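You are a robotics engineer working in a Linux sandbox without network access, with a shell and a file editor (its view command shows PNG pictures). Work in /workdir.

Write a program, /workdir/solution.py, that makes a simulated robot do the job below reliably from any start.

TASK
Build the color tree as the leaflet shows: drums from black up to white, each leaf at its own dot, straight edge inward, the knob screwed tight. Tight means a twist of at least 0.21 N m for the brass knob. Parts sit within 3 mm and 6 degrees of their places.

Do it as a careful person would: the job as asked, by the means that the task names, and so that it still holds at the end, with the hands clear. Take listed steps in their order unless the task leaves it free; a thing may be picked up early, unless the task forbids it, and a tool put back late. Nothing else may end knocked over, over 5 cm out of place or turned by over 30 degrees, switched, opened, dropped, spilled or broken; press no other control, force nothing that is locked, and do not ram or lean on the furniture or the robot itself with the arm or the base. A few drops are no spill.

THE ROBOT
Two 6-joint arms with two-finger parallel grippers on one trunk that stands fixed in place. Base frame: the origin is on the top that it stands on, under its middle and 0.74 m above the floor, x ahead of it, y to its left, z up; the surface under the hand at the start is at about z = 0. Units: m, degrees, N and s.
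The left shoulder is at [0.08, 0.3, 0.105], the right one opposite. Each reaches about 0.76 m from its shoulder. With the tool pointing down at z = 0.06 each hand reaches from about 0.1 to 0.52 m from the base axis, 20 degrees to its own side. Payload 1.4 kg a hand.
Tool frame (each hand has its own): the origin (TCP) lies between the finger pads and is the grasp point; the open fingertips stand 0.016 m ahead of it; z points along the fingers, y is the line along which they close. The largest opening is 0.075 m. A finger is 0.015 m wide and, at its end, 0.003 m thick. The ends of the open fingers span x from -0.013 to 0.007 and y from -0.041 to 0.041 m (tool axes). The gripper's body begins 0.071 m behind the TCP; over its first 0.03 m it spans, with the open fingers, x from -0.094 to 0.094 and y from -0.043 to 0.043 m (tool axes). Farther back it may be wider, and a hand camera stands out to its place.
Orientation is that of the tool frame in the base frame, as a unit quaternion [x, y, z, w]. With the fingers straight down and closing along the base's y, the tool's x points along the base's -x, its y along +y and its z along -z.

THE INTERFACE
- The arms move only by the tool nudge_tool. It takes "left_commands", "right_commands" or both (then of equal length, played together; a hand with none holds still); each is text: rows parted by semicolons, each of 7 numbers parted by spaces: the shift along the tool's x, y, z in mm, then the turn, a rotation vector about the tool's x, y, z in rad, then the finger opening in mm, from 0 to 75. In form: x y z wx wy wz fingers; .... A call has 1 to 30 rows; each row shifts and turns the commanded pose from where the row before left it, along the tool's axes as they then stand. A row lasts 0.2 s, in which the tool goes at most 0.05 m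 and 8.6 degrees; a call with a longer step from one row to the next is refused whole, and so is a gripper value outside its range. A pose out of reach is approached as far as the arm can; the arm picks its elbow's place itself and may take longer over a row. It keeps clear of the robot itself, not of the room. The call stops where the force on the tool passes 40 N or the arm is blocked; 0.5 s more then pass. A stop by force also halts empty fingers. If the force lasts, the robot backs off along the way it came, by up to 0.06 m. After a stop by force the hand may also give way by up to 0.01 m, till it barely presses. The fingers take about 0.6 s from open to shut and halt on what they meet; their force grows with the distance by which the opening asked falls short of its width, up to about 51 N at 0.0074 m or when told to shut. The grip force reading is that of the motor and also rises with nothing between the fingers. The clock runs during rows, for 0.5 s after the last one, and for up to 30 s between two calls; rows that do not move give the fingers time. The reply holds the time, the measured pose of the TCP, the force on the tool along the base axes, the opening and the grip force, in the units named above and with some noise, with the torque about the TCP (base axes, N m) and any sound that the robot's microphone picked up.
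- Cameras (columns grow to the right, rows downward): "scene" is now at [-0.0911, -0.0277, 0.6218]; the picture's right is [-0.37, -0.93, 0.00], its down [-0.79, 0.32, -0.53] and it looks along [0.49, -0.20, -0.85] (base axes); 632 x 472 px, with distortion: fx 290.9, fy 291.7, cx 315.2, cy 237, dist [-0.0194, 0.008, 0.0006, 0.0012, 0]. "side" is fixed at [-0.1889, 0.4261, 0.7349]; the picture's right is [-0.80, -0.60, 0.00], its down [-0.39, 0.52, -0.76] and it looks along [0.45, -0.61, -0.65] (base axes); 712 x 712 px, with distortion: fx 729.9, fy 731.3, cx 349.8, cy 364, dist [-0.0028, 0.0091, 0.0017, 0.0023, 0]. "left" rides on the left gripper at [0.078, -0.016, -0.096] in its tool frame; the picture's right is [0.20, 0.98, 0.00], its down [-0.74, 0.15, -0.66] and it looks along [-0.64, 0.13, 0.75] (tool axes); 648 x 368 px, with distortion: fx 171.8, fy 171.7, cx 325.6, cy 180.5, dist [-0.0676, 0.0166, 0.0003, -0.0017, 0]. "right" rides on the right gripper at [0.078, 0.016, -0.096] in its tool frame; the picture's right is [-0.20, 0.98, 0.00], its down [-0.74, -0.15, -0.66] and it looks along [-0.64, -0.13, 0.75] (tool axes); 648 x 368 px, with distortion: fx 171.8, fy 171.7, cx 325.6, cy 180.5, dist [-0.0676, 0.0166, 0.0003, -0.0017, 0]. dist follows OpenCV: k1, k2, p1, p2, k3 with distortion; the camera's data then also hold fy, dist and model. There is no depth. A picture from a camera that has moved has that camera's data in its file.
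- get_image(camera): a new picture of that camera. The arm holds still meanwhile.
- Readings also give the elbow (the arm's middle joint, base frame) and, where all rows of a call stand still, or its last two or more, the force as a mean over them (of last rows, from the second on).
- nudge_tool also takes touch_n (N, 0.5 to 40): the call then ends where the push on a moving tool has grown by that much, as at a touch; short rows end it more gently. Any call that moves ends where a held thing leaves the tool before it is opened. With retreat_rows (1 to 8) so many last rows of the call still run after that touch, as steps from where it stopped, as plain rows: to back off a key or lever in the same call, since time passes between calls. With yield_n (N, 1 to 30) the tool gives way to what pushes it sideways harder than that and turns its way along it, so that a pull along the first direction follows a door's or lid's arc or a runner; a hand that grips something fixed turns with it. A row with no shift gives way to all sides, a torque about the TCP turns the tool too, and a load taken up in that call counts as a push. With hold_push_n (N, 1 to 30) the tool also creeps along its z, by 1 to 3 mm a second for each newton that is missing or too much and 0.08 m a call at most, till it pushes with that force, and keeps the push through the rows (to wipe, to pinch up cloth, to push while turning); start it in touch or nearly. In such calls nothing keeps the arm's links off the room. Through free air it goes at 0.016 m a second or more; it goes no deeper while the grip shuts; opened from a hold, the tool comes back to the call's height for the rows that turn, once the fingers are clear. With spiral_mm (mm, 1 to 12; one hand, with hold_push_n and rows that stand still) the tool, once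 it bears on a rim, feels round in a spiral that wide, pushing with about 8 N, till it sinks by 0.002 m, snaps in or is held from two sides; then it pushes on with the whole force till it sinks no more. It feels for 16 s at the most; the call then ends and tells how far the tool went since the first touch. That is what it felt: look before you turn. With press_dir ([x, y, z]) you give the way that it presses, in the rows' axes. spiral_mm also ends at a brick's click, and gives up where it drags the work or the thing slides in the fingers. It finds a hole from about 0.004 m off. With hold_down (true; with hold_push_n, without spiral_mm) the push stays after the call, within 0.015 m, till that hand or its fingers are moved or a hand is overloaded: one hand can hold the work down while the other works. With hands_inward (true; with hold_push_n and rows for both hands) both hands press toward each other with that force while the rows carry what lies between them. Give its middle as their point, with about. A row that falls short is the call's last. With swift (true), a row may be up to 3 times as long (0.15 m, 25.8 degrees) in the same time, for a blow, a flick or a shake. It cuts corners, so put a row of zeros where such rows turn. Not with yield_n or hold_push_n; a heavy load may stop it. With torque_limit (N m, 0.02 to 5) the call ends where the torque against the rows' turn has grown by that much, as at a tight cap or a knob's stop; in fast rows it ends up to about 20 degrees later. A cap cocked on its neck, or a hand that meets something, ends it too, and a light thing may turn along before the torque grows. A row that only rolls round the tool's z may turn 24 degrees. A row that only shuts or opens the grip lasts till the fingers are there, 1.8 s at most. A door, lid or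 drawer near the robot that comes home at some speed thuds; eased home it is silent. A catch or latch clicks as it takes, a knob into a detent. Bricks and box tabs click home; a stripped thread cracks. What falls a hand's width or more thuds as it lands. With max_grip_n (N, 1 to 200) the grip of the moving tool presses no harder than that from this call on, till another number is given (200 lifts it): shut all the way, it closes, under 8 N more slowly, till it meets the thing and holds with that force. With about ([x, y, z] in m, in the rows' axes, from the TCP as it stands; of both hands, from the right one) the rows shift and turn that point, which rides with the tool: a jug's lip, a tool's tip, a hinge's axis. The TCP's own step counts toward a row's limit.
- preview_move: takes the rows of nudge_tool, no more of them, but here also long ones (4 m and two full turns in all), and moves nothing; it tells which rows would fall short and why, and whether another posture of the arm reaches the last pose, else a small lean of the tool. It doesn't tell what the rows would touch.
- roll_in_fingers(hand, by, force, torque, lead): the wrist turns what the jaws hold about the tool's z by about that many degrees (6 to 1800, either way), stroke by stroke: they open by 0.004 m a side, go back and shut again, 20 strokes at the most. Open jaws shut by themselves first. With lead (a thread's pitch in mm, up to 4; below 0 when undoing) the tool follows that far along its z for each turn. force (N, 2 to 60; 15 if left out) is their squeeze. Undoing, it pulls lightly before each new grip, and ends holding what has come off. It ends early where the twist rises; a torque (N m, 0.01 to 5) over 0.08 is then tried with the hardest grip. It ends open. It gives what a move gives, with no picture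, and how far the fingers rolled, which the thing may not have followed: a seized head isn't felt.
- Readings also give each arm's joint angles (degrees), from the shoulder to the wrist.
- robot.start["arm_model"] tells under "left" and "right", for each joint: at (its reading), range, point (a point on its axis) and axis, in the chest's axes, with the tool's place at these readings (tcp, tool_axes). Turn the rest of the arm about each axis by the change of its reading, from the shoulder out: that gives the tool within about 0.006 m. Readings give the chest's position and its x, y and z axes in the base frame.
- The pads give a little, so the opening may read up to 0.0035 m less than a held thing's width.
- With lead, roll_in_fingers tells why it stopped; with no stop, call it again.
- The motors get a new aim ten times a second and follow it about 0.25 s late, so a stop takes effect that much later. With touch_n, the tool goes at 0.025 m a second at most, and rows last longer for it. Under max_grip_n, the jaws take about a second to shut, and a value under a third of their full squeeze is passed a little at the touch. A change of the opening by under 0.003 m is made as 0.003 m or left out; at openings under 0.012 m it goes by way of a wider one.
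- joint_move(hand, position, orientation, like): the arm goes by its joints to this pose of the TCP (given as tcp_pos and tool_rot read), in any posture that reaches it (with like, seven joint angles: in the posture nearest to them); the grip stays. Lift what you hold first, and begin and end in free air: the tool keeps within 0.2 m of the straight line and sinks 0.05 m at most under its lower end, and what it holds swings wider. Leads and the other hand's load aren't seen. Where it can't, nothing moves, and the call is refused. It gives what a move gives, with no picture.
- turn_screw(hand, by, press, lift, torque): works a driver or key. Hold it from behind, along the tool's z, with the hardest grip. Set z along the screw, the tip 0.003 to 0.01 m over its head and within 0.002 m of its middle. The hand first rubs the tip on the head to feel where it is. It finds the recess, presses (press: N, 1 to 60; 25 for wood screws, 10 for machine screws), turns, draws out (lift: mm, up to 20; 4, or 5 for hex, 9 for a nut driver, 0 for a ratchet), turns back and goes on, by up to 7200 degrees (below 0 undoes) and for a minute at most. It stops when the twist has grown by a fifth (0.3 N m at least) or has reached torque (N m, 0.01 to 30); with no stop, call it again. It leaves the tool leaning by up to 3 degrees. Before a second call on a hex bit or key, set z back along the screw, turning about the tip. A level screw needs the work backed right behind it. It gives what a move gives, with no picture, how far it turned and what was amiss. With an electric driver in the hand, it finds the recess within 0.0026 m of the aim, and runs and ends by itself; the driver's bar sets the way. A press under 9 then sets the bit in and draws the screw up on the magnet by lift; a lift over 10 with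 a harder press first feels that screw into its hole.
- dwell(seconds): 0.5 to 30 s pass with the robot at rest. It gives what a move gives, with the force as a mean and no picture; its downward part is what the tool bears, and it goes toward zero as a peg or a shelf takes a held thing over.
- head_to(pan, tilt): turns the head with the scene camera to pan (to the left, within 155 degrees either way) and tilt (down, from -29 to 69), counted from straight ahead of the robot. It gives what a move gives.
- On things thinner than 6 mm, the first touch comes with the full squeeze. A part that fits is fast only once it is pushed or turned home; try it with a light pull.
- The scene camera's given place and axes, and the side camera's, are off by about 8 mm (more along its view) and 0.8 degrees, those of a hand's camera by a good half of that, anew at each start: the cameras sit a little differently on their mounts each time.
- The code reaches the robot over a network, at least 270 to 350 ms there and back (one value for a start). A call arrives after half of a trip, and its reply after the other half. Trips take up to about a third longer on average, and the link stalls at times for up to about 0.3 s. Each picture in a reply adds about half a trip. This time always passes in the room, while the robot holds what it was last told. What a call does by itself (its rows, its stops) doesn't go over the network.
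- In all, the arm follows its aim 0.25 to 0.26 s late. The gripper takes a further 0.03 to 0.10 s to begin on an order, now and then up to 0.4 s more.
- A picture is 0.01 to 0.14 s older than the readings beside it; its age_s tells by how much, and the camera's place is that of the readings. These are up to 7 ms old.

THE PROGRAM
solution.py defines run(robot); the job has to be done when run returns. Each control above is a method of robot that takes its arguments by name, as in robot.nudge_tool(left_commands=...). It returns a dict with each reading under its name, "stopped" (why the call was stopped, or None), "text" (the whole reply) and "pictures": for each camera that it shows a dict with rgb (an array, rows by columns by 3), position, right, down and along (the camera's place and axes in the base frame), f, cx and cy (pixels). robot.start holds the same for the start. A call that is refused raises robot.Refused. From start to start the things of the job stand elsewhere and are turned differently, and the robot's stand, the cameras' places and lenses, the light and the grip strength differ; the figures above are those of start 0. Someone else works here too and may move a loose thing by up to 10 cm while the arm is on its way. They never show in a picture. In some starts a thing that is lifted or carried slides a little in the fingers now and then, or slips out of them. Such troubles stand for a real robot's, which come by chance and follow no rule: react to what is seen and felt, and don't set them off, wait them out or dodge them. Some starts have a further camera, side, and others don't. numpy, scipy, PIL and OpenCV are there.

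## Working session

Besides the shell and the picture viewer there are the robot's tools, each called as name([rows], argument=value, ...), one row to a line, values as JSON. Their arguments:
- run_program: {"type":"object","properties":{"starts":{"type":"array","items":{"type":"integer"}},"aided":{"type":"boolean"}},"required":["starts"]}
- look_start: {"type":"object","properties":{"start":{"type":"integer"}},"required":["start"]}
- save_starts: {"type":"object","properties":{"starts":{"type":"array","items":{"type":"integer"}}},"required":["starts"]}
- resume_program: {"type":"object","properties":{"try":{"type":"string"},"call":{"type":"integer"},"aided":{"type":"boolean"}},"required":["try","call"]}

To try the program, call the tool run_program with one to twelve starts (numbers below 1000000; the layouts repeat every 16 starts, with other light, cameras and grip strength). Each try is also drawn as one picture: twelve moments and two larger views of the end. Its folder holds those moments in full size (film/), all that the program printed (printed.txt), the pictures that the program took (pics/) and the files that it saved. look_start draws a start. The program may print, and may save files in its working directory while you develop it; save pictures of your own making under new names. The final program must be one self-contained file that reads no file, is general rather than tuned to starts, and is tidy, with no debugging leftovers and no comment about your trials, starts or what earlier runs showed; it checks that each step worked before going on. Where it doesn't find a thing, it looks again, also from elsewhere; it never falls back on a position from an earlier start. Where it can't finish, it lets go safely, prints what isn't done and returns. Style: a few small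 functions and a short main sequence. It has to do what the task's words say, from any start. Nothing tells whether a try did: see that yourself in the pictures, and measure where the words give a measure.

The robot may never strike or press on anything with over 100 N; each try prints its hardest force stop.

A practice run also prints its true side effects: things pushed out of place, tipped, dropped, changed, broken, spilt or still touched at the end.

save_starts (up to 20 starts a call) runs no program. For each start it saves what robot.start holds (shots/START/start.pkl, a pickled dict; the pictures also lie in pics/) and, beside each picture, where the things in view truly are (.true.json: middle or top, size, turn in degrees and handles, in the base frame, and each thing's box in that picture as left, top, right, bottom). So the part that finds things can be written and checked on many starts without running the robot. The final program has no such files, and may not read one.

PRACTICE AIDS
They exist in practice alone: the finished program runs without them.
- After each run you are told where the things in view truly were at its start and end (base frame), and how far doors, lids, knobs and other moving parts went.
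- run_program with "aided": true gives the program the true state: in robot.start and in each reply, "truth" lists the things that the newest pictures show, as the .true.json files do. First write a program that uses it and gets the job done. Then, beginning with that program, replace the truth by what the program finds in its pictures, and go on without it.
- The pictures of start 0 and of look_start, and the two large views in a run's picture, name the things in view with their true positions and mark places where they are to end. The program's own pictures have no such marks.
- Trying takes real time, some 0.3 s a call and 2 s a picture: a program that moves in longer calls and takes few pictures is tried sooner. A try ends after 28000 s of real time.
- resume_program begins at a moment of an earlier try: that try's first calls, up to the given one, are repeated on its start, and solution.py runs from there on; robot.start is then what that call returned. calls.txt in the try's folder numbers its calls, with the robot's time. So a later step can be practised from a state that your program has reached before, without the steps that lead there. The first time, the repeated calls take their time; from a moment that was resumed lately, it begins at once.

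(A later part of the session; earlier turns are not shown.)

```bash
cd /workdir && cat src/i_rounds.py src/z_main.py
```

```text
# ---------------------------------------------------------------- the drums, the disc and the knob

PINCH, SLANTS, SIDEWAYS = np.array([0, 0, .013]), np.arange(-110, 111, 10), np.cos(np.radians(58))
THREAD_PITCH, TIGHT, KNOB_OPENING = .00125, .42, .045


def pinch(name, spot, heading, lean):
    """Tool poses that pinch a round part standing at the spot, the fingertips clear of what it stands on."""
    lowest = .002 + .003 * np.cos(np.radians(lean)) + .007 * np.abs(np.sin(np.radians(lean)))
    return raised(tool(spot, heading, lean), np.maximum(lowest, KIT[name].height / 2 - .002)) @ pose(-PINCH)


def pinch_ease(arm, name, spot, leans):
    """How easily an arm pinches a part on the table or the rod, by lean and by the heading's slant."""
    lean, slant = grid(leans, SLANTS)
    poses, without = pinch(name, spot, arm.facing(spot) + slant, lean), [name]
    ends = poses, backed(poses, .06)
    if spot[2] > FOOT_TOP:
        ends, without = (raised(poses, .025), raised(poses, -.025)), ["foot", *STACK]
    ease = np.min([arm.ease(end, KIT[name].opening, without, NO_BALLS) for end in ends], 0)
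    return np.where(ease > 0, ease * (1 - np.abs(slant) / 400), ease).reshape(len(leans), -1)


def ranked(world, spot, leans, scores_for):
    """The pinches with a score above 0 as (score, arm, heading, lean), the best first."""
    plans = [(score, arm, arm.facing(spot) + slant, lean) for arm in world.arms.values()
             for score, lean, slant in zip(scores_for(arm).ravel(), *grid(leans, SLANTS)) if score > 0]
    return sorted(plans, key=lambda plan: world.whim() - plan[0])


def carrying_pinches(world, name, spot):
    """The pinches with which a part at the spot can go straight onto the rod."""
    leans, liking = np.arange(5, 46, 5), {"black": 40, "dark grey": 40}.get(name, 20)

    def scores_for(arm):
        at_rod = pinch_ease(arm, name, apply(world.where("foot"), Z * ROD_TOP), leans).max(1, keepdims=True)
        ease = np.minimum(pinch_ease(arm, name, spot, leans), at_rod)
        return (ease > .15) * (ease + 1 - np.abs(leans[:, None] - liking) / 60)

    return ranked(world, spot, leans, scores_for)


def awkward_pinches(world, name, spot):
    """Any pinches for a part at the spot, also those so near the robot that it may not allow them."""
    leans = np.arange(-55, 46, 5)
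    scores = {arm: pinch_ease(arm, name, spot, leans) for arm in world.arms.values()}
    with world.daring():
        for arm in scores:
            scores[arm] = (pinch_ease(arm, name, spot, leans) > 0) * (scores[arm] + 2 - np.abs(leans[:, None]) / 200)
    return ranked(world, spot, leans, scores.get)


def first_allowed(name, spot, pinches):
    for _, arm, heading, lean in pinches:
        arm.opening = KIT[name].opening
        if arm.may_approach(pinch(name, spot, heading, lean)):
            note("carry", name, _, arm.side, lean, heading)  #DBG
            return arm, heading, lean
        note("barred", name, _, arm.side, lean, heading)  #DBG


def doubt_drum(world, view, name):
    """How much better than its own the outline of the next lighter drum fits, which differs in height."""
    where = world.where(name)
    doubt = 2 * (world.belief.doubt(world.between(view.camera + " eye", name)) + spread(1.5, .4))
    own, other = (view.fit(KIT[drum].outline(apply(inv(where), place(view.pose))), where, doubt).match
                  for drum in DRUMS[DRUMS.index(name):][:2])
    note("twin", name, own, other)  #DBG
    return other - own


def take_round(name, arm, heading, lean):
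    world, doubt = arm.world, 0
    grip = lambda: pinch(name, place(world.where(name)), heading, lean)
    arm.travel(backed(grip(), .06))
    for way in (.025, 0):
        view = world.look(arm.side)
        if name in DRUMS[:-1]:
            doubt += doubt_drum(world, view, name)
        world.belief.loosen(name, spread([2, 2, 0], 0))
        world.expect(view, name, .2)
        arm.go(backed(grip(), way))
    if name in DRUMS[:-1]:
        lighter = DRUMS[DRUMS.index(name) + 1]
        if doubt > .06 + .5 * abs(world.shade[lighter] - world.shade[name]):
            world.swap(name, lighter)
            raise Trouble("two drums were mixed up")
    world.expect(world.look(arm.side), name, .12)
    arm.reach(grip())
    facing_hand = flat(0, 0, heading - yaw(world.where(name)))
    world.belief.redefine(name, lambda get: get(name) @ facing_hand)
    arm.take_hold(name, KIT[name].span)
    world.sight(world.look(arm.side), name)
    arm.go(raised(backed(arm.tool(), .035), .02), settle=False)


def set_down(arm, suits=lambda spot: True):
    """Stands the part in the hand on the nearest free spot of the table that suits."""
    world, name = arm.world, arm.load
    spots = place(flat(*grid(np.arange(.14, .39, .03), np.arange(min(world.across), max(world.across), .03))))
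    spots = spots[distance(spots, world.solids([name])) > .05]
    opening = arm.width + .02
    for spot in spots[np.argsort(length(spots - place(arm.tool())) + .2 * world.whim(len(spots)))]:
        poses = holding(arm, spot + .001 * Z, arm.facing(spot) + SLANTS[np.argsort(np.abs(SLANTS))])
        ease = np.minimum(arm.ease(poses, opening, [name], NO_BALLS), arm.ease(backed(poses, .04), opening))
        if ease.max() > .3 and suits(spot) and arm.may_approach(poses[ease.argmax()], .04):
            arm.travel(backed(poses[ease.argmax()], .04))
            arm.press(poses[ease.argmax()], 0 * Z)
            world.add(name, flat(*spot[:2], yaw(world.where(name))), spread([3, 3, .2], [.1, .1, 0]))
            arm.grip(opening)
            return arm.go(backed(arm.tool(), .06), settle=False)
    raise Trouble("no room to set down the " + title(name))


def fetch_round(world, name):
    """Takes a part so that it can go on the rod; from an awkward place it is first moved to an easier one."""
    for _ in range(3):
        spot = place(world.where(name))
        plan = first_allowed(name, spot, carrying_pinches(world, name, spot)[:12])
        if plan:
            return take_round(name, *plan)
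        plan = first_allowed(name, spot, awkward_pinches(world, name, spot)[:200])
        say("aside", name, plan and (plan[0].side, round(plan[1]), plan[2]))  #DBG
        if not plan:
            break
        take_round(name, *plan)
        set_down(plan[0], lambda spot: any(other[0] > 1 for other in carrying_pinches(world, name, spot)))
        confirm(world, name)
    raise Trouble("no arm reaches the " + title(name))


def holding(arm, spot, heading):
    """The tool poses that hold the part in the hand upright with its underside at a spot."""
    back = inv(arm.world.belief.values[arm.load])
    return pose(spot, turn(Z, heading - bearing(np.cross(back[:3, 1], Z)))) @ back


def on_axis(arm, height, heading):
    return holding(arm, apply(arm.world.where("foot"), Z * height), heading)


def easy_headings(arm, poses_for, least=.3):
    """The longest unbroken run of headings at which the arm works at the rod's tip with ease."""
    headings = arm.facing(place(arm.world.where("foot"))) + np.arange(-90, 91, 5)
    ease = np.min([arm.ease(raised(poses_for(headings), up), .045, ["foot", *STACK], NO_BALLS) for up in (0, .025)], 0)
    breaks = np.flatnonzero(ease < np.clip(ease.max() / 2, least, .3))
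    return max((part[1:] for part in np.split(np.r_[0, headings], 1 + breaks)), key=len)


def onto_rod(arm, heading):
    """Feels for the rod's tip with the hole of the part in the hand, in widening rings; tells whether it went on."""
    world, name = arm.world, arm.load
    rings = [ring(np.zeros(3), radius, count)[:, :3] for radius, count in ((0, 1), (.0027, 5), (.005, 9))]
    arm.travel(on_axis(arm, ROD_TOP + .025, heading))
    for shift in pose(np.vstack(rings)):
        arm.allow_slide(2)
        for height in (.006, .004):
            view = world.look(arm.side)
            world.expect(view, "foot")
            world.sight(view, name)
            arm.go(shift @ on_axis(arm, ROD_TOP + height, heading))
        arm.press(shift @ on_axis(arm, ROD_TOP - .007, heading), -Z, PINCH)
        note("onto", name, mm(world.between("foot", name)()))  #DBG
        spot = place(world.between("foot", name)())
        if spot[2] < ROD_TOP - .003 and length(spot[:2]) < .007:
            return True
        say("missed rod", name, mm(world.between("foot", name)())[:3])  #DBG
        arm.go(on_axis(arm, ROD_TOP + .012, heading))
    return False


def thread(arm):
    """Threads the part in the hand onto the rod and lets it go as low as the hand can."""
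    world, name = arm.world, arm.load
    headings = easy_headings(arm, lambda headings: on_axis(arm, ROD_TOP, headings), -.1)
    if not len(headings) or not onto_rod(arm, headings.mean()):
        set_down(arm)
        raise Trouble("the %s does not go onto the rod" % title(name))
    lowest = ROD_TOP - .065 / np.cos(np.radians(180 - tilt(arm.tool()))) - KIT[name].height / 2
    with contextlib.suppress(Trouble):
        arm.go(on_axis(arm, max(lowest, landing(name)) + .001, headings.mean()), settle=name == "knob", step=.008)
    note("low", name, (place(arm.tool()) * 1000).round())  #DBG
    world.add(name, pose(Z * landing(name)), spread([.5, .5, 1], .5), "foot")
    arm.grip(KIT[name].span + .012)
    arm.go(raised(arm.tool(), ROD_TOP + .04 - place(arm.tool())[2]), settle=False)


def side_grips(name):
    """Grips across a part that lies on its side, as (liking, grip, width, middle)."""
    part = KIT[name]
    for lean, heading in itertools.product(range(-30, 31, 10), (90, -90)):
        grip = inv(part.lying) @ tool(Z * (part.radius + .002), heading, lean) @ pose(-PINCH)
        yield -abs(lean) / 250, grip, part.span, part.middle


def end_grips(name, held):
    """Pinches on the free ends of a part, with the jaws crosswise to those that hold it."""
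    grips = pinch(name, np.zeros(3), *grid(bearing(held[:3, 1]) + np.array([0, 180]), [15, 30]))
    return [*KIT[name].flipped @ grips] + [*grips] * int(held[2, 2] > -SIDEWAYS)


def right_way_up(world, name):
    """Passes a part from hand to hand till it is held from above; a fallen knob may have its bore there."""
    for _ in range(3):
        arm = holder_of(world, name)
        if world.belief.values[name][2, 2] > SIDEWAYS:
            world.belief.redefine(name, lambda get: get(name) @ KIT[name].flipped)
        from_above = world.belief.values[name][2, 2] < -SIDEWAYS
        if from_above and (name != "knob" or hole_mark(world.look(arm.side), world.where(name)[None], KIT[name]) < .4):
            return arm
        relay(arm, name)
    raise Trouble("the %s is not the right way up" % title(name))


def stack(world, name):
    """Brings a drum, the disc or the knob onto the rod."""
    if not world.parent[name]:
        (fetch_round if tilt(world.where(name)) < 45 else gather)(world, name)
    if holder_of(world, name):
        thread(right_way_up(world, name))
    confirm(world, name)


def plan_stroke(world, grip, angle):
    """The free arm, lean and first heading for the longest part of a turn about the rod, and that part."""
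    plans = []
    for arm, lean in itertools.product(world.arms.values(), range(20, 46, 5)):
        easy = easy_headings(arm, lambda headings: grip(headings, lean))
        if len(easy) > 2 and not arm.load:
            part = np.clip(angle, -np.ptp(easy), np.ptp(easy))
            far = length(place(world.where("foot")) - arm_base(arm.side))
            score = abs(part) + .1 * np.ptp(easy) - .2 * lean - 200 * far + 30 * world.whim()
            plans.append((score, arm, lean, easy.mean() - part / 2, part))
    if not plans:
        raise Trouble("no arm can work at the rod's tip")
    return max(plans, key=lambda plan: plan[0])[1:]


def twist(arm, grip, headings):
    """One stroke on the knob; once it may bear on the disc, the twist is read every few degrees."""
    world = arm.world
    arm.reach(grip(headings[0]))
    arm.grip(0)
    if abs(arm.width - KIT["knob"].span + .0015) > .003:
        raise Trouble("the fingers missed the knob")
    path = arm.straining(grip(headings), -1.5 * Z, PINCH)
    seated = landing("knob") - THREAD_PITCH * world.wound / 360 <= seat_height("knob")
    for part in np.array_split(path[1:], len(path) - 1 if seated else 1):
        done = arm.play(np.vstack([part, part[-1:]]))
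        world.tight = arm.moment[2] > TIGHT
        note("step", arm.moment[2], arm.force, arm.width * 1000)  #DBG
        if world.tight or not done:
            break
    turned = wrap(headings[0] - bearing(np.cross(arm.tool()[:3, 1], Z)))
    world.wound += turned
    height = max(landing("knob") - THREAD_PITCH * world.wound / 360, seat_height("knob"))
    world.add("knob", pose(Z * height), spread([.5, .5, 1], .5), "foot")
    arm.go(grip(headings[0] - turned), settle=False)
    arm.grip(KNOB_OPENING)
    note("twist", turned, world.wound, world.tight)  #DBG
    return turned


def tighten(world):
    """Turns the knob, grip after grip, till it holds against a twist well above the one asked for."""
    knob_grip = lambda headings, lean: pinch("knob", place(world.where("knob")), headings, lean)
    arm, lean, heading, swing = plan_stroke(world, knob_grip, -90)
    grip = lambda headings: knob_grip(headings, lean)
    say("tighten", arm.side, lean, heading, swing)  #DBG
    arm.other.rest()
    arm.opening = KNOB_OPENING
    arm.travel(raised(grip(heading), .03))
    for _ in range(2):
        world.expect(world.look(arm.side), "foot")
        arm.go(grip(heading))
    while not world.tight:
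        if world.wound > 7.5 * 360:
            raise Defeat("the knob does not get tight")
        turned = twist(arm, grip, np.linspace(heading, heading + swing, 19))
        if turned < 1 and not world.tight:
            raise Trouble("the knob does not turn")
        arm.finish(arm.solve(grip(np.linspace(heading - turned, heading, 15))), True)
    say("tight", world.wound, arm.moment[2])  #DBG
    debug_probe(arm, grip, heading)  #DBG
    arm.go(raised(arm.tool(), .03), settle=False)
# ---------------------------------------------------------------- the job

FURNISHINGS = ["foot", "leaflet", *HOLDERS]


def back_off(world):
    """Opens each empty hand and draws it back from whatever it is near; a load is lifted off what it touches."""
    for arm in sorted(world.arms.values(), key=lambda arm: bool(arm.load)):
        with contextlib.suppress(Trouble):
            if arm.load:
                balls = carried(arm.load, world.where(arm.load))
                if (distance(balls[:, :3], world.solids([arm.load])) < balls[:, 3]).any():
                    arm.go(raised(arm.tool(), .035), settle=False)
            elif arm.clearance(arm.angles) < .015:
                arm.grip(max(arm.opening, min(arm.width + .015, .075)))
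                arm.go(backed(arm.tool(), .05), settle=False)


def persist(world, step, *arguments, needs=KIT):
    """Does a step; after trouble it backs off, looks for what is lost, and goes on from what then holds."""
    world.wariness = world.troubles = 0
    while True:
        try:
            search(world, needs, views_nearest_first(world))
            return step(world, *arguments)
        except (Trouble, world.robot.Refused) as trouble:
            note("TROUBLE", str(trouble)[:90])  #DBG
            print("Trouble:", trouble)
            back_off(world)
            world.troubles += 1
            if world.troubles >= 8:
                raise Defeat(trouble)


def raise_hands(world):
    for arm in world.arms.values():
        arm.go(tool(place(arm.tool()) * [1, 1, 0] + .24 * Z, arm.facing(place(arm.tool())), 35), False, .03)


def get_bearings(world):
    """Finds the things and learns the robot's errors, from scratch."""
    world.unlearn()
    name_leaves(world, np.eye(len(HUES)))
    search(world, FURNISHINGS, scene_views(world))
    for arm in world.arms.values():
        calibrate(world, arm)


def survey(world):
    persist(world, raise_hands, needs=[])
    persist(world, get_bearings, needs=[])
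    persist(world, read_hues, needs=FURNISHINGS)
    persist(world, sort_drums)


def leaf_step(world):
    """Sets the next leaf, or turns the foot toward where it can be set; a fallen leaf is picked up first."""
    for hue in HUES:
        if not world.parent[hue]:
            gather(world, hue)
        if holder_of(world, hue) and holder_of(world, hue).holds_edges():
            relay(holder_of(world, hue), hue)
    due = leaves_to_set(world)[0]
    if not any(gets_directly(arm, hue) for arm in world.arms.values() for hue in due):
        return free_leaf(world, due[0])
    hue, setter, angle = next_leaf(world)
    note("next", hue, setter.side, angle)  #DBG
    if angle:
        turn_foot(world, angle)
    else:
        plant(world, hue, setter)


def set_leaves(world):
    for _ in range(50):
        if not leaves_to_set(world):
            return
        persist(world, leaf_step)
    raise Defeat("the leaves do not all go in")


def clear_hands(world):
    for arm in world.arms.values():
        if arm.load:
            set_down(arm)
    for arm in world.arms.values():
        arm.rest()


def report(world):
    undone = ["the %s is not in its place" % title(name) for name in [*STACK, *HUES]
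              if world.parent.get(name) != "foot" or name in HUES and misfit(world, name) > .003]
    undone += [] if world.tight else ["the knob is not tight"]
    print("Not done: " + "; ".join(undone) if undone else "The colour tree is built.")


def run(robot):
    world = World(robot)
    try:
        survey(world)
        note("surveyed", debug_survey(world))  #DBG
        for drum in DRUMS:
            persist(world, stack, drum)
        set_leaves(world)
        persist(world, stack, "disc")
        persist(world, stack, "knob")
        persist(world, tighten)
    except Defeat as defeat:
        print("Giving up:", defeat)
    with contextlib.suppress(Defeat):
        persist(world, clear_hands, needs=[])
    debug_end(world)  #DBG
    report(world)
```

```bash
cd /workdir && cat src/h1_find.py src/h2_look.py
```

```text
# ---------------------------------------------------------------- finding the things in a picture

OBLIQUE_EYE = np.array([.4, 0, .6])
LEAF_MIDDLE = np.array([CHIP_WIDTH, 0, LEAF_HEIGHT / 2])
FALLEN = spread([4, 7, 4], [5, 3, 5], LEAF_MIDDLE)


def scatter(tones):
    return np.abs(tones - np.median(tones, 1, keepdims=True)).sum(-1).mean(-1)


def tints(view, poses, points):
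    """The two colour axes at a thing's points, with the grey table as white."""
    return (view.tones(poses, points) - view.white) * [0, 1, 1]


def likeness(view, poses, points, colour=WOOD):
    """From 0 to 1, how much the points have the hue of a colour."""
    tint, hue = tints(view, poses, points), unit(chroma(colour))
    return np.clip((tint @ hue - 1.5 * length(np.cross(tint, hue))) / .15, 0, 1)


def facing_eye(view, spots):
    return pose(spots, turn(Z, bearing(place(view.pose) - spots)))


def combined(poses, changes):
    return (poses[:, None] @ changes).reshape(-1, 4, 4)


def foot_chances(world, view):
    """Poses of the foot and their scores: first by its rim, then by the dots that its leaves leave in sight."""
    poses = facing_eye(view, world.open_spots(view, .005, FOOT_TOP))
    rims = view.scan(Round(FOOT_RADIUS, FOOT_TOP, .001, 0, WOOD).outline(OBLIQUE_EYE), poses, .006)
    solids = [solid for name in world.on("foot") for solid in KIT[name].solids(world.belief.values[name])]
    poses = combined(poses[np.argsort(-rims)[:1]], flat(0, 0, np.arange(0, 360, 4)))
    shifts, dots = flat(*grid(*[np.arange(-.009, .01, .003)] * 2)), KIT["foot"].outline(None)[::2]
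    scores = [view.scan(dots[~shadowed(apply(inv(where), place(view.pose)), dots[:, :3], solids)], where @ shifts, .004)
              for where in poses]
    return combined(poses, shifts), np.ravel(scores) + rims.max(initial=0) - .72


def leaflet_chances(world, view):
    poses = combined(pose(world.open_spots(view, .009)), flat(0, 0, np.arange(-24, 25, 4)))
    poses = poses[place(poses)[:, 0] > place(world.where("foot"))[0]]
    return poses, view.scan(KIT["leaflet"].outline(None), poses, .007) - .3


def holder_chances(world, view):
    (deep, wide), top = Holder.half, Holder.height
    fronts = pose(world.open_spots(view, .004, top))
    fronts = fronts[likeness(view, fronts, [(0, -.005, top), (0, .005, top)]).min(1) > .5]
    poses = combined(fronts, flat(0, 0, np.arange(-60, 61, 3)) @ pose(X * (deep - .008)))
    poses = poses[likeness(view, poses, [(.009 - deep, y, top) for y in (-.08, -.04, .04, .08)]).mean(1) > .6]
    rim = np.vstack([line((-deep, -wide, 0), (-deep, wide, 0), -X, 8)]
                    + [line((-deep, side * wide, 0), (0, side * wide, 0), side * Y, 4) for side in (1, -1)])
    inner, outer = (np.array([likeness(view, poses, rim[:, :3] + way * rim[:, 6:9] + z * Z) for z in (0, top)])
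                    for way in (-.005, .005))
    return poses, inner.mean((0, 2)) - outer.min(0).mean(1) - .68


def hole_mark(view, poses, part):
    """How much darker the middle of a part's top is than the rest of it."""
    top, middle = (view.tones(poses, ring(Z * part.height, radius, 8)[:, :3]) for radius in (.6 * part.radius, .002))
    return top[..., 0].min(1) - middle[..., 0].min(1)


def round_chances(world, view, name):
    """A drum is known by the dark hole in its plain top, the disc and the knob by their colour."""
    part = KIT[name]
    top = ring(Z * part.height, .6 * part.radius, 8)[:, :3]
    poses = facing_eye(view, world.open_spots(view, .003, part.height))
    mark = hole_mark(view, poses, part).clip(None, .7) if name in DRUMS else .7 * likeness(view, poses, top).mean(1)
    poses, mark, outline = poses[mark > .1], mark[mark > .1], part.outline(OBLIQUE_EYE)
    around = outline[:32, :3] + .008 * outline[:32, 6:9]
    unrest = .5 * scatter(view.tones(poses, top)) + .4 * scatter(view.tones(poses, around) * [.3, 1, 1])
    amid_wood = likeness(view, poses, around).mean(1)
    return poses, view.scan(outline, poses, .0035) + .4 * (mark - amid_wood) - unrest - .6


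def novelty(view, before, spots, radius):
    """How much the picture differs from an earlier one in a patch of that size at each spot."""
    points = np.vstack([ring(Z * radius, way * radius, count)[:, :3] for way, count in ((.3, 4), (.7, 12), (1.7, 16))])
    now, then = view.tones(pose(spots), points), before.tones(pose(spots), points)
    inner, outer = np.split(now - then, [16], 1)
    change = length(inner - np.median(outer, 1, keepdims=True)).clip(None, .3).mean(1)
    return change * (now.any(-1) & then.any(-1)).all(1)


def new_spots(world, view, name):
    """Where to look for a fallen part: at what is new on the table, or close up where it was last seen."""
    radius, found = KIT[name].radius, []
    if view.camera != "scene":
        return [world.last_seen[name]]
    spots = world.open_spots(view, .004, radius)
    spots = spots[(length(spots - world.last_seen[name]) < .3) & ~world.hidden(view, spots + radius * Z, margin=.02)]
    change = novelty(view, world.tidy_view, spots, radius)
    spots = spots[np.argsort(-change)[:(change > .15).sum()]]
    while len(spots) and len(found) < 10:
        found.append(spots[0])
        spots = spots[length(spots - spots[0]) > .025]
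    return found


def fallen_chances(world, view, name):
    """A round part that has slipped out of a hand stands somewhere near; a drum may also lie on its side."""
    rests = [(np.eye(4), spread([4, 4, .2], .1))]
    if name in DRUMS:
        rests += [(flat(0, 0, angle) @ KIT[name].lying, rolled(name, 4, 10)) for angle in range(0, 180, 20)]
    fits = [view.fit(world.outline(view, name, pose(spot) @ rest), pose(spot) @ rest, doubt, 2)
            for spot in new_spots(world, view, name) for rest, doubt in rests]
    poses = view.pose @ np.reshape([fit.seen for fit in fits], (-1, 4, 4))
    return poses, np.array([fit.score / max(fit.count, 45) - .3 for fit in fits])


def rolled(name, mm, degrees):
    return spread([mm, .2, mm], [.1, degrees, 0], KIT[name].middle)


def leaf_chances(world, view, hue):
    """A leaf that has slipped out of a hand lies on the table, on either face, and may be propped on something."""
    leaf, spots = KIT[hue], world.open_spots(view, .005)
    spots = pose(spots[(spots[:, 1] > min(world.across) - .1) & (spots[:, 1] < max(world.across) + .1)])
    if not len(spots):
        return spots, np.zeros(0)
    inner, outer = (likeness(view, spots, ring(np.zeros(3), radius, 8)[:, :3], leaf.colour) for radius in (.015, .09))
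    poses = combined(spots[np.argsort(outer.mean(1) - inner.mean(1))[:300]], flat(0, 0, np.arange(0, 360, 6)))
    face, along, across = grid([90, -90], [0, 12, -12], [0, 15, -15])
    rests = pose(turn=turn(X, face + along) @ turn(Z, across)) @ pose(-LEAF_MIDDLE)
    rests = raised(rests, LEAF_HALF - apply(rests, leaf.corners)[..., 2].min(1))
    outline = leaf.outline(Y)[::2]
    outline[:, [1, 7]] = 0
    scores = np.array([view.scan(outline, poses @ rest, .006) for rest in rests])
    poses = (poses[scores.argmax(1)] @ rests)[np.argsort(-scores.max(1))[:8]]
    fits = [view.fit(world.outline(view, hue, where), where, FALLEN) for where in poses]
    return poses, np.array([fit.score / max(fit.count, 70) - .24 for fit in fits])


def chances(world, view, name):
    """Poses at which the view may show a thing, and their scores, which are above 0 where it does."""
    if isinstance(KIT[name], Round):
        poses, scores = round_chances(world, view, name)
        if name in world.handled and scores.max(initial=0) < .15:
            poses, scores = map(np.concatenate, zip((poses, scores), fallen_chances(world, view, name)))
        return poses, scores
    if name in HUES:
        return leaf_chances(world, view, name)
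    return {"foot": foot_chances, "leaflet": leaflet_chances}.get(name, holder_chances)(world, view)


def adopt(world, view, name, where):
    """Believes that a thing is where a picture shows it, as far as that camera's pose can be trusted."""
    ground = flat(*place(where)[:2], yaw(where))
    seen = inv(view.pose) @ ground

    def on_table(get):
        eye = world.where(view.camera + " eye", get)
        ray = place(eye @ pose(place(seen))) - place(eye)
        spot = place(eye) - ray * place(eye)[..., 2:] / ray[..., 2:]
        return pose(spot, turn(Z, yaw(eye @ seen))) @ inv(ground) @ where

    world.add(name, where, spread(0, 0))
    world.belief.redefine(name, on_table)
    if tilt(where) < 45:
        world.belief.loosen(name, spread([3, 3, .2], [.1, .1, 0 if name in STACK else 2.5]))
    else:
        world.belief.loosen(name, FALLEN if name in HUES else rolled(name, 3, 8))
    world.sight(view, name)
    if name == "foot":
        world.home = place(world.where(name))


def hue_votes(world, view):
    """For each place in the holders and each hue, how well the straight edge there shows that hue."""
    edge_points = line((0, 0, .02), (0, 0, .125), X, 20)[:, :3]
    leans, hues, votes = pose(turn=turn(X, np.arange(-6, 6.1, .5))), unit(chroma(list(HUES.values()))), []
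    for holder, place_in_holder in LEAF_PLACES:
        stand = world.where(holder) @ place_in_holder
        shown = view.colours(apply(stand, edge_points))[1] & ~world.hidden(view, apply(stand, edge_points - .003 * X))
        tint = tints(view, stand @ leans, edge_points)[:, shown, None]
        likeness = (tint * hues).sum(-1) - length(np.cross(tint, hues))
        votes.append((np.maximum(likeness, 0) / (length(tint) + .15)).sum(1).max(0) / len(edge_points))
    return np.array(votes)


def name_leaves(world, votes):
    for hue, index in zip(HUES, linear_sum_assignment(-votes.T)[1]):
        holder, place_in_holder = LEAF_PLACES[index]
        world.add(hue, place_in_holder, spread([1, .4, .5], [3, 1, .5]), holder)


def missing(world):
    return [name for name in KIT if name not in world.parent]


def recognise(world, view):
    """Adopts the missing things that a picture shows; the drums' names follow their brightness."""
    for name in missing(world):
        poses, scores = chances(world, view, name)
        if name in world.last_seen:
            scores = scores - .4 * np.maximum(length(place(poses) - world.last_seen[name]) - .2, 0)
        debug_chances(world, view, name, poses, scores)  #DBG
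        if scores.max(initial=0) > 0:
            adopt(world, view, name, poses[scores.argmax()])
            if name in DRUMS:
                top = view.tones(world.where(name)[None], ring(Z * KIT[name].height, .011, 12)[:, :3])
                world.shade.setdefault(name, np.median(top[..., 0]) - view.white[0])
        elif name == "foot":
            return


# ---------------------------------------------------------------- looking and calibrating

def viewpoints(arm, spot, near, far, without=()):
    """Easy tool poses whose camera has a clear view of a spot."""
    uniform = arm.world.chance.uniform
    poses = tool(np.zeros(3), arm.facing(spot) + uniform(-60, 60, 800), uniform(10, 50, 800))
    rays = unit(np.c_[uniform(-.5, .5, 800), uniform(-.65, -.3, 800), np.ones(800)]) * uniform(near, far, (800, 1))
    poses = pose(spot - place(poses @ arm.mount @ pose(rays))) @ poses
    poses = poses[(arm.ease(poses, arm.opening) > .6) & (place(poses)[:, 2] > .08)]
    poses = poses[arm.clearance(arm.solve(poses)) > .03]
    blocked = shadowed(spot, place(poses @ arm.mount), arm.world.solids(without))
    return poses[~blocked]


def fit_fingers(arm, view):
    view.free[2:-2, 2:-2] = 1
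    arm.world.measure(view, arm.side, finger_outline(arm.width), spread(.3, .05), .3)
    arm.mask(view)


def check_foot(world):
    """What was learnt from the foot counts only if the scene camera still sees it in the same place."""
    if not any(world.sight(view, "foot", .25).good for view in scene_views(world)):
        raise Trouble("the foot has been moved")


def calibrate(world, arm):
    """Learns the arm's errors from its fingers and from the foot's dots, seen from five different sides."""
    arm.other.rest()
    poses = viewpoints(arm, place(world.where("foot")) + Z * FOOT_TOP, .2, .3, ["foot"])
    angles, tried, good = arm.solve(poses), [], 0
    while good < 5:
        if len(tried) == min(10, len(poses)):
            raise Trouble("the %s camera does not make out the foot" % arm.side)
        best = np.argmax(length(angles[:, None] - tried).min(1) if tried else -length(angles - arm.angles))
        tried.append(angles[best])
        arm.opening = (.03, .075)[len(tried) % 2]
        arm.travel(poses[best])
        view = world.look(arm.side)
        fit_fingers(arm, view)
        if world.sight(view, "foot").good:
            good += 1
        else:
            check_foot(world)
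    check_foot(world)


def scene_views(world):
    """Pictures of the whole table, with the arms and the head turned another way for each."""
    for swing, pan in ((0, 0), (45, -20), (-45, 20)):
        for arm in world.arms.values():
            arm.rest(swing)
        world.robot.head_to(pan=pan, tilt=62)
        yield world.look("scene")


def hand_views(world):
    """Closer pictures of the table around each arm's base."""
    for heading in (0, -70, 70, 130):
        for arm in world.arms.values():
            spot = arm_base(arm.side) * [1, 1, 0] + turn(Z, -heading * SIDE[arm.side]) @ X * .15
            arm.other.rest()
            poses = viewpoints(arm, spot, .2, .35)
            if len(poses):
                arm.travel(poses[unit(place(poses @ arm.mount) - spot)[:, 2].argmax()])
                yield world.look(arm.side)


def search(world, names, views):
    """Looks through the views until the named things are found."""
    while set(names) & set(missing(world)):
        view = next(views, None)
        if view is None:
            raise Defeat("cannot find the " + ", ".join(title(name) for name in missing(world)))
        recognise(world, view)
    if names:
        world.fence_in()


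def views_nearest_first(world):
    return itertools.chain(map(world.look, {world.camera: 0, "scene": 0}), scene_views(world), hand_views(world))


def confirm(world, name):
    """Makes sure that a part is where it is believed to be, by one of the first few views."""
    if not any(world.sight(view, name, .19).good for view in itertools.islice(views_nearest_first(world), 5)):
        world.forget(name)
        raise Trouble("the %s is not in its place" % title(name))


def sort_drums(world):
    """Gives the drums their names by their brightness."""
    for a, b in itertools.combinations(DRUMS, 2):
        if world.shade[a] > world.shade[b]:
            world.swap(a, b)
            world.shade[a], world.shade[b] = world.shade[b], world.shade[a]


def read_hues(world):
    """Names the leaves anew, from the scene camera and from a close look at each holder."""
    world.tidy_view = next(scene_views(world))
    votes = hue_votes(world, world.tidy_view)
    for holder in HOLDERS:
        spot = apply(world.where(holder), (-.025, 0, .07))
        arm = min(world.arms.values(), key=lambda arm: length(spot - arm_base(arm.side)))
        arm.other.rest()
        poses = viewpoints(arm, spot, .15, .25, world.on(holder))
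        if len(poses):
            arm.travel(poses[(unit(spot - place(poses @ arm.mount)) @ world.where(holder)[:3, 0]).argmax()])
            view = world.look(arm.side)
            if not world.sight(view, holder).good:
                world.forget(holder)
                raise Trouble("the %s is not where it was" % holder)
            votes += 2 * hue_votes(world, view)
    note("votes", (votes * 100).round())  #DBG
    name_leaves(world, votes)
```

```bash
cd /workdir && cat src/h3_hand.py src/f_world.py
```

```text
# ---------------------------------------------------------------- handing things over

LETTING_GO = .025


def holder_of(world, name):
    return world.arms.get(world.parent[name])


def close_in(arm, name, local, ways):
    """Comes to a grip on a thing in steps, with a look before and after each."""
    world = arm.world
    for way in [*ways, None]:
        view = world.look(arm.side)
        if holder_of(world, name):
            world.sight(view, name)
        else:
            world.expect(view, world.parent[name] or name)
        if way is not None:
            arm.go(backed(world.where(name) @ local, way))
    note("grip", name, mm(inv(world.where(name) @ local) @ arm.tool()))  #DBG
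    arm.reach(world.where(name) @ local)


def peering(arm, grips):
    """Tool poses behind and beside grips on a thing, from which the hand's camera sees its face."""
    return grips @ pose((0, -.04 * SIDE[arm.side], -.085))


def meeting_places(giver, name, held, width, grip):
    """Poses of a thing in free air at which the giver's grip on it and the other hand's both suit, the best first."""
    taker, uniform, count = giver.other, giver.world.chance.uniform, 50000
    spots = np.c_[uniform(.12, .38, count), uniform(-.2, .2, count), uniform(.1, .34, count)]
    rolls = flat(0, 0, uniform(-110, 110, count) * (width > TAB_WIDTH / 2))
    poses = tool(spots, uniform(-120, 120, count), uniform(10, 105, count)) @ rolls @ inv(grip)
    poses = poses[np.minimum(slack(giver.solve(poses @ held)), slack(taker.solve(poses @ grip))) > 12][:600]
    giving, taking, load = poses @ held, poses @ grip, carried(name, inv(held))
    ease = np.min([giver.ease(giving, width, [name], load), taker.ease(taking, 0, [name], carried(name, inv(grip))),
                   giver.ease(backed(giving, .05), width + LETTING_GO, [name], NO_BALLS),
                   taker.ease(backed(taking, .085), KIT[name].opening, [name], NO_BALLS),
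                   taker.ease(peering(taker, taking), KIT[name].opening, [name], NO_BALLS)], 0)
    between = ball_gap(*giver.body(giver.solve(giving), width), *taker.body(taker.solve(taking), KIT[name].opening))
    gaps = giver.clearance(giver.solve(giving), width, load, [name], REST)
    score = ease + 20 * np.minimum(gaps, .04) + 2 * place(taking) @ (X - Z)
    fine = (ease > .3) & (between > .002)
    note("meeting", fine.sum(), ease[fine].max(initial=0), between[fine].min(initial=9))  #DBG
    return poses[fine][np.argsort(-score[fine])]


def resight(arm, name):
    """Looks how the thing lies in the hand now, for it may have slid."""
    arm.allow_slide(2.5)
    for camera in ("scene", arm.side):
        arm.world.sight(arm.world.look(camera), name, .2)


def hand_over(giver, name, local):
    world, taker, held = giver.world, giver.other, inv(giver.world.belief.values[name])
    taker.rest()
    places = meeting_places(giver, name, held, giver.width, local)
    if not len(places):
        raise Trouble("no place for the hands to meet")
    giver.travel(places[0] @ held)
    resight(giver, name)
    taker.opening = KIT[name].opening
    taker.travel(peering(taker, world.where(name) @ local))
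    world.belief.loosen(taker.side, spread(2, .3))
    giver.allow_slide(1)
    close_in(taker, name, local, (.085, .03, 0))
    taker.take_hold(name, KIT[name].span)
    giver.grip(giver.width + LETTING_GO)
    giver.go(backed(giver.tool(), .05), settle=False)
    world.sight(world.look(giver.side), name)
    giver.rest()


def best_handover(giver, name, held, width):
    """The grip for the other hand that leaves the most places to meet at, and their number."""
    grips = [opposite_grip(held)] if name in HUES else end_grips(name, held)
    counts = [len(meeting_places(giver, name, held, width, grip)) for grip in grips]
    return grips[np.argmax(counts)], max(counts)


def relay(giver, name):
    hand_over(giver, name, best_handover(giver, name, inv(giver.world.belief.values[name]), giver.width)[0])


def gathering_grip(world, name):
    """The best arm and grip for a lying thing, of those from which it can be handed over."""
    where, plans = world.where(name), []
    grips = edge_grips(name, where) if name in HUES else side_grips(name)
    for arm, (liking, grip, width, middle) in itertools.product(world.arms.values(), grips):
        ease = arm.ease(np.array([where @ grip, backed(where @ grip, .07)]), width + LETTING_GO, [name]).min()
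        plans += [(min(ease, .6) + liking, arm, grip, width, middle)] * int(ease > 0)
    for _, arm, grip, width, middle in sorted(plans, key=lambda plan: -plan[0]):
        arm.opening = min(width + LETTING_GO, .075)
        if best_handover(arm, name, grip, width)[1] > 1 and arm.may_approach(where @ grip, .07):
            return arm, grip, width, middle
    raise Trouble("no arm reaches the " + title(name))


def gather(world, name):
    """Picks up a thing that has fallen over; for a leaf, the fingertips rest on the table."""
    arm, grip, width, middle = gathering_grip(world, name)
    say("gather", name, arm.side, middle[2], mm(world.where(name) @ grip)[:3], 180 - tilt(world.where(name) @ grip))  #DBG
    arm.travel(backed(world.where(name) @ grip, .07))
    close_in(arm, name, backed(grip, .015), (.02, 0))
    arm.go(backed(world.where(name) @ grip, -.006), settle=False, step=.004)
    arm.take_hold(name, width, middle)
    arm.go(raised(arm.tool(), .06), settle=False, step=.008)
    resight(arm, name)


class Trouble(Exception):
    """A step that did not work."""


class Defeat(Exception):
    """A step that is not worth trying again."""


class World:
    """The robot, the things found so far, and what each of them is fixed to."""

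    def __init__(self, robot):
        self.robot, self.belief, self.parent, self.shade = robot, Belief(), {}, {}
        self.fences, self.across, self.chance = [], [-.28, .28], np.random.default_rng(0)
        self.handled, self.last_seen, self.tidy_view = set(), {}, None
        self.home, self.weight, self.camera, self.troubles = None, 10, "scene", 0
        self.wariness, self.retakes, self.wound, self.tight = 0, dict.fromkeys(HUES, 0), 0, False
        self.arms = {side: Arm(self, side) for side in SIDE}
        self.add("head", View(robot.start["pictures"]["scene"]).given, spread(0, 0))
        self.unlearn()

    def unlearn(self):
        """Gives up all places and all that was learnt about the errors of the cameras and the arms."""
        for name in self.on(None):
            self.forget(name)
        self.shade.clear()
        self.add("scene eye", np.eye(4), spread([5, 5, 9], .6), "head")
        for arm in self.arms.values():
            arm.unlearn()

    def add(self, name, local, cov, parent=None):
        self.belief.put(name, local, cov)
        self.parent[name] = parent

    def known(self, name):
        return name in (None, *SIDE) or name in self.parent and self.known(self.parent[name])

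    def forget(self, name):
        """Gives up a thing's place; the arms keep off the spot where it stood till it is found again."""
        if not self.parent[name]:
            self.fences += [solid for part in [name, *self.on(name)] for solid in KIT[part].solids(self.where(part))]
        self.last_seen[name] = place(self.where(name)) * [1, 1, 0]
        del self.parent[name]

    def lose(self, name):
        """A round part that leaves the fingers on the rod slides down it; anything else has to be looked for."""
        if name in STACK and self.known("foot") and length(place(self.between("foot", name)())[:2]) < .006:
            self.add(name, pose(Z * landing(name)), spread([.5, .5, 3 if name == "knob" else 1], .5), "foot")
        else:
            self.forget(name)

    @contextlib.contextmanager
    def daring(self):
        """For a while, plans may come nearer to the robot than is sure to be allowed."""
        self.wariness -= .045
        yield
        self.wariness += .045

    def whim(self, count=None):
        """Chance scores that grow as a step keeps failing, so that it is then tried in other ways."""
        return .2 * max(self.troubles - 1, 0) * self.chance.uniform(size=count)

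    def swap(self, a, b):
        for table in (self.belief.values, self.belief.rows, self.parent):
            table[a], table[b] = table[b], table[a]

    def where(self, name, get=None):
        get = get or self.belief.values.get
        if name in self.arms:
            return self.arms[name].tool(get)
        return self.where(self.parent[name], get) @ get(name) if self.parent[name] else get(name)

    def between(self, frame, name):
        """The function that gives a thing's pose in another's frame."""
        return lambda get=None: (inv(self.where(frame, get)) if frame else np.eye(4)) @ self.where(name, get)

    def fasten(self, name, parent):
        self.belief.redefine(name, self.between(parent, name))
        self.parent[name] = parent

    def solids(self, without=()):
        standing = [name for name in KIT if self.known(name) and name not in without]
        return HEAD_POLE + [solid for name in standing for solid in KIT[name].solids(self.where(name))]

    def on(self, parent):
        return [name for name in KIT if name in self.parent and self.parent[name] == parent]

    def fence_in(self):
        """Keeps the arms high wherever they go beyond the stretch of the table that holds the kit."""
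        self.across += [place(self.where(name))[1] for name in KIT if self.known(name)]
        left, right = max(self.across) + .17, min(self.across) - .17
        self.fences = [block((-1, left, 0), (1, 2, .22)), block((-1, -2, 0), (1, right, .22))]

    def look(self, camera):
        reply = self.robot.get_image(camera=camera)
        view = View(reply["pictures"][camera])
        view.camera = camera
        if camera == "scene":
            self.belief.values["head"] = view.given
        else:
            self.arms[camera].arrive(view.given @ inv(self.arms[camera].mount))
            self.arms[camera].mask(view)
        view.pose = self.where(camera + " eye")
        table = pose(self.open_spots(view, .03))
        view.white = np.median(view.tones(table, [np.zeros(3)]) if len(table) else view.tone, (0, 1))
        self.camera = camera
        debug_look(self, view, reply)  #DBG
        return view

    def hidden(self, view, points, without=(), margin=0):
        bodies = [arm.body() for side, arm in self.arms.items() if side != view.camera]
        centres, radii = (np.concatenate(part) for part in zip(*bodies))
        solids, parts = self.solids(without), np.array_split(points, len(points) // 4000 + 1)
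        return np.concatenate([shadowed(place(view.pose), part, solids, centres, radii + margin) for part in parts])

    def open_spots(self, view, step, height=0.0):
        """The free spots of the table within reach over which the view shows a point at that height."""
        spots = place(flat(*grid(np.arange(-.12, .6, step), np.arange(-.8, .8, step))))
        spots = spots[np.min([length(spots - arm_base(side)) for side in SIDE], 0) < .62]
        spots = spots[view.colours(spots + height * Z)[1]]
        spots = spots[distance(spots, self.solids()) > .012]
        return spots[~self.hidden(view, spots + height * Z)]

    def outline(self, view, name, where):
        outline = KIT[name].outline(apply(inv(where), place(view.pose)))
        return outline[~self.hidden(view, apply(where, outline[:, :3] + .0005 * Z), [name])]

    def measure(self, view, name, outline, noise, least):
        """Fits an outline where the thing is expected and, if it matches well enough, learns from it."""
        seen = self.between(view.camera + " eye", name)
        view.pose = self.where(view.camera + " eye")
        fit = view.fit(outline, self.where(name), 2 * (self.belief.doubt(seen) + noise))
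        fit.good = fit.match > least and fit.count >= 15
        debug_fit(self, view, name, fit, seen())  #DBG
        if fit.good:
            self.belief.observe(seen, fit, noise)
            view.pose = self.where(view.camera + " eye")
        return fit

    def sight(self, view, name, least=.15):
        noise = spread(.3, .1) if name == "foot" else spread(.6, .4)
        return self.measure(view, name, self.outline(view, name, self.where(name)), noise, least)

    def dots_differ(self, view):
        """The foot's outline repeats from dot to dot: only the colours tell if it is turned by some dots."""
        scores = []
        for where in self.where("foot") @ flat(0, 0, np.arange(0, 360, 45)):
            dots = self.outline(view, "foot", where)
            scores.append(len(dots) and len(dots) * view.scan(dots, where[None], .004)[0])
        note("dots", max(scores[1:]) - scores[0])  #DBG
        return max(scores) > scores[0] + 8

    def expect(self, view, name, least=.15):
        """Sights a thing that has to be there, with the parts on it, and forgets its place if it is not."""
        rounds = [part for part in STACK if self.parent.get(part) == name]
        leaves = [part for part in HUES if self.parent.get(part) == name]
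        fits = [self.sight(view, part, least) for part in [name] + rounds[-1:] + leaves]
        note("expect", name, sum(fit.match * fit.count for fit in fits) / max(1, sum(fit.count for fit in fits)))  #DBG
        if sum((fit.match - least) * fit.count for fit in fits) <= 0 or name == "foot" and self.dots_differ(view):
            self.forget(name)
            raise Trouble("the %s is not where it was" % title(name))
```

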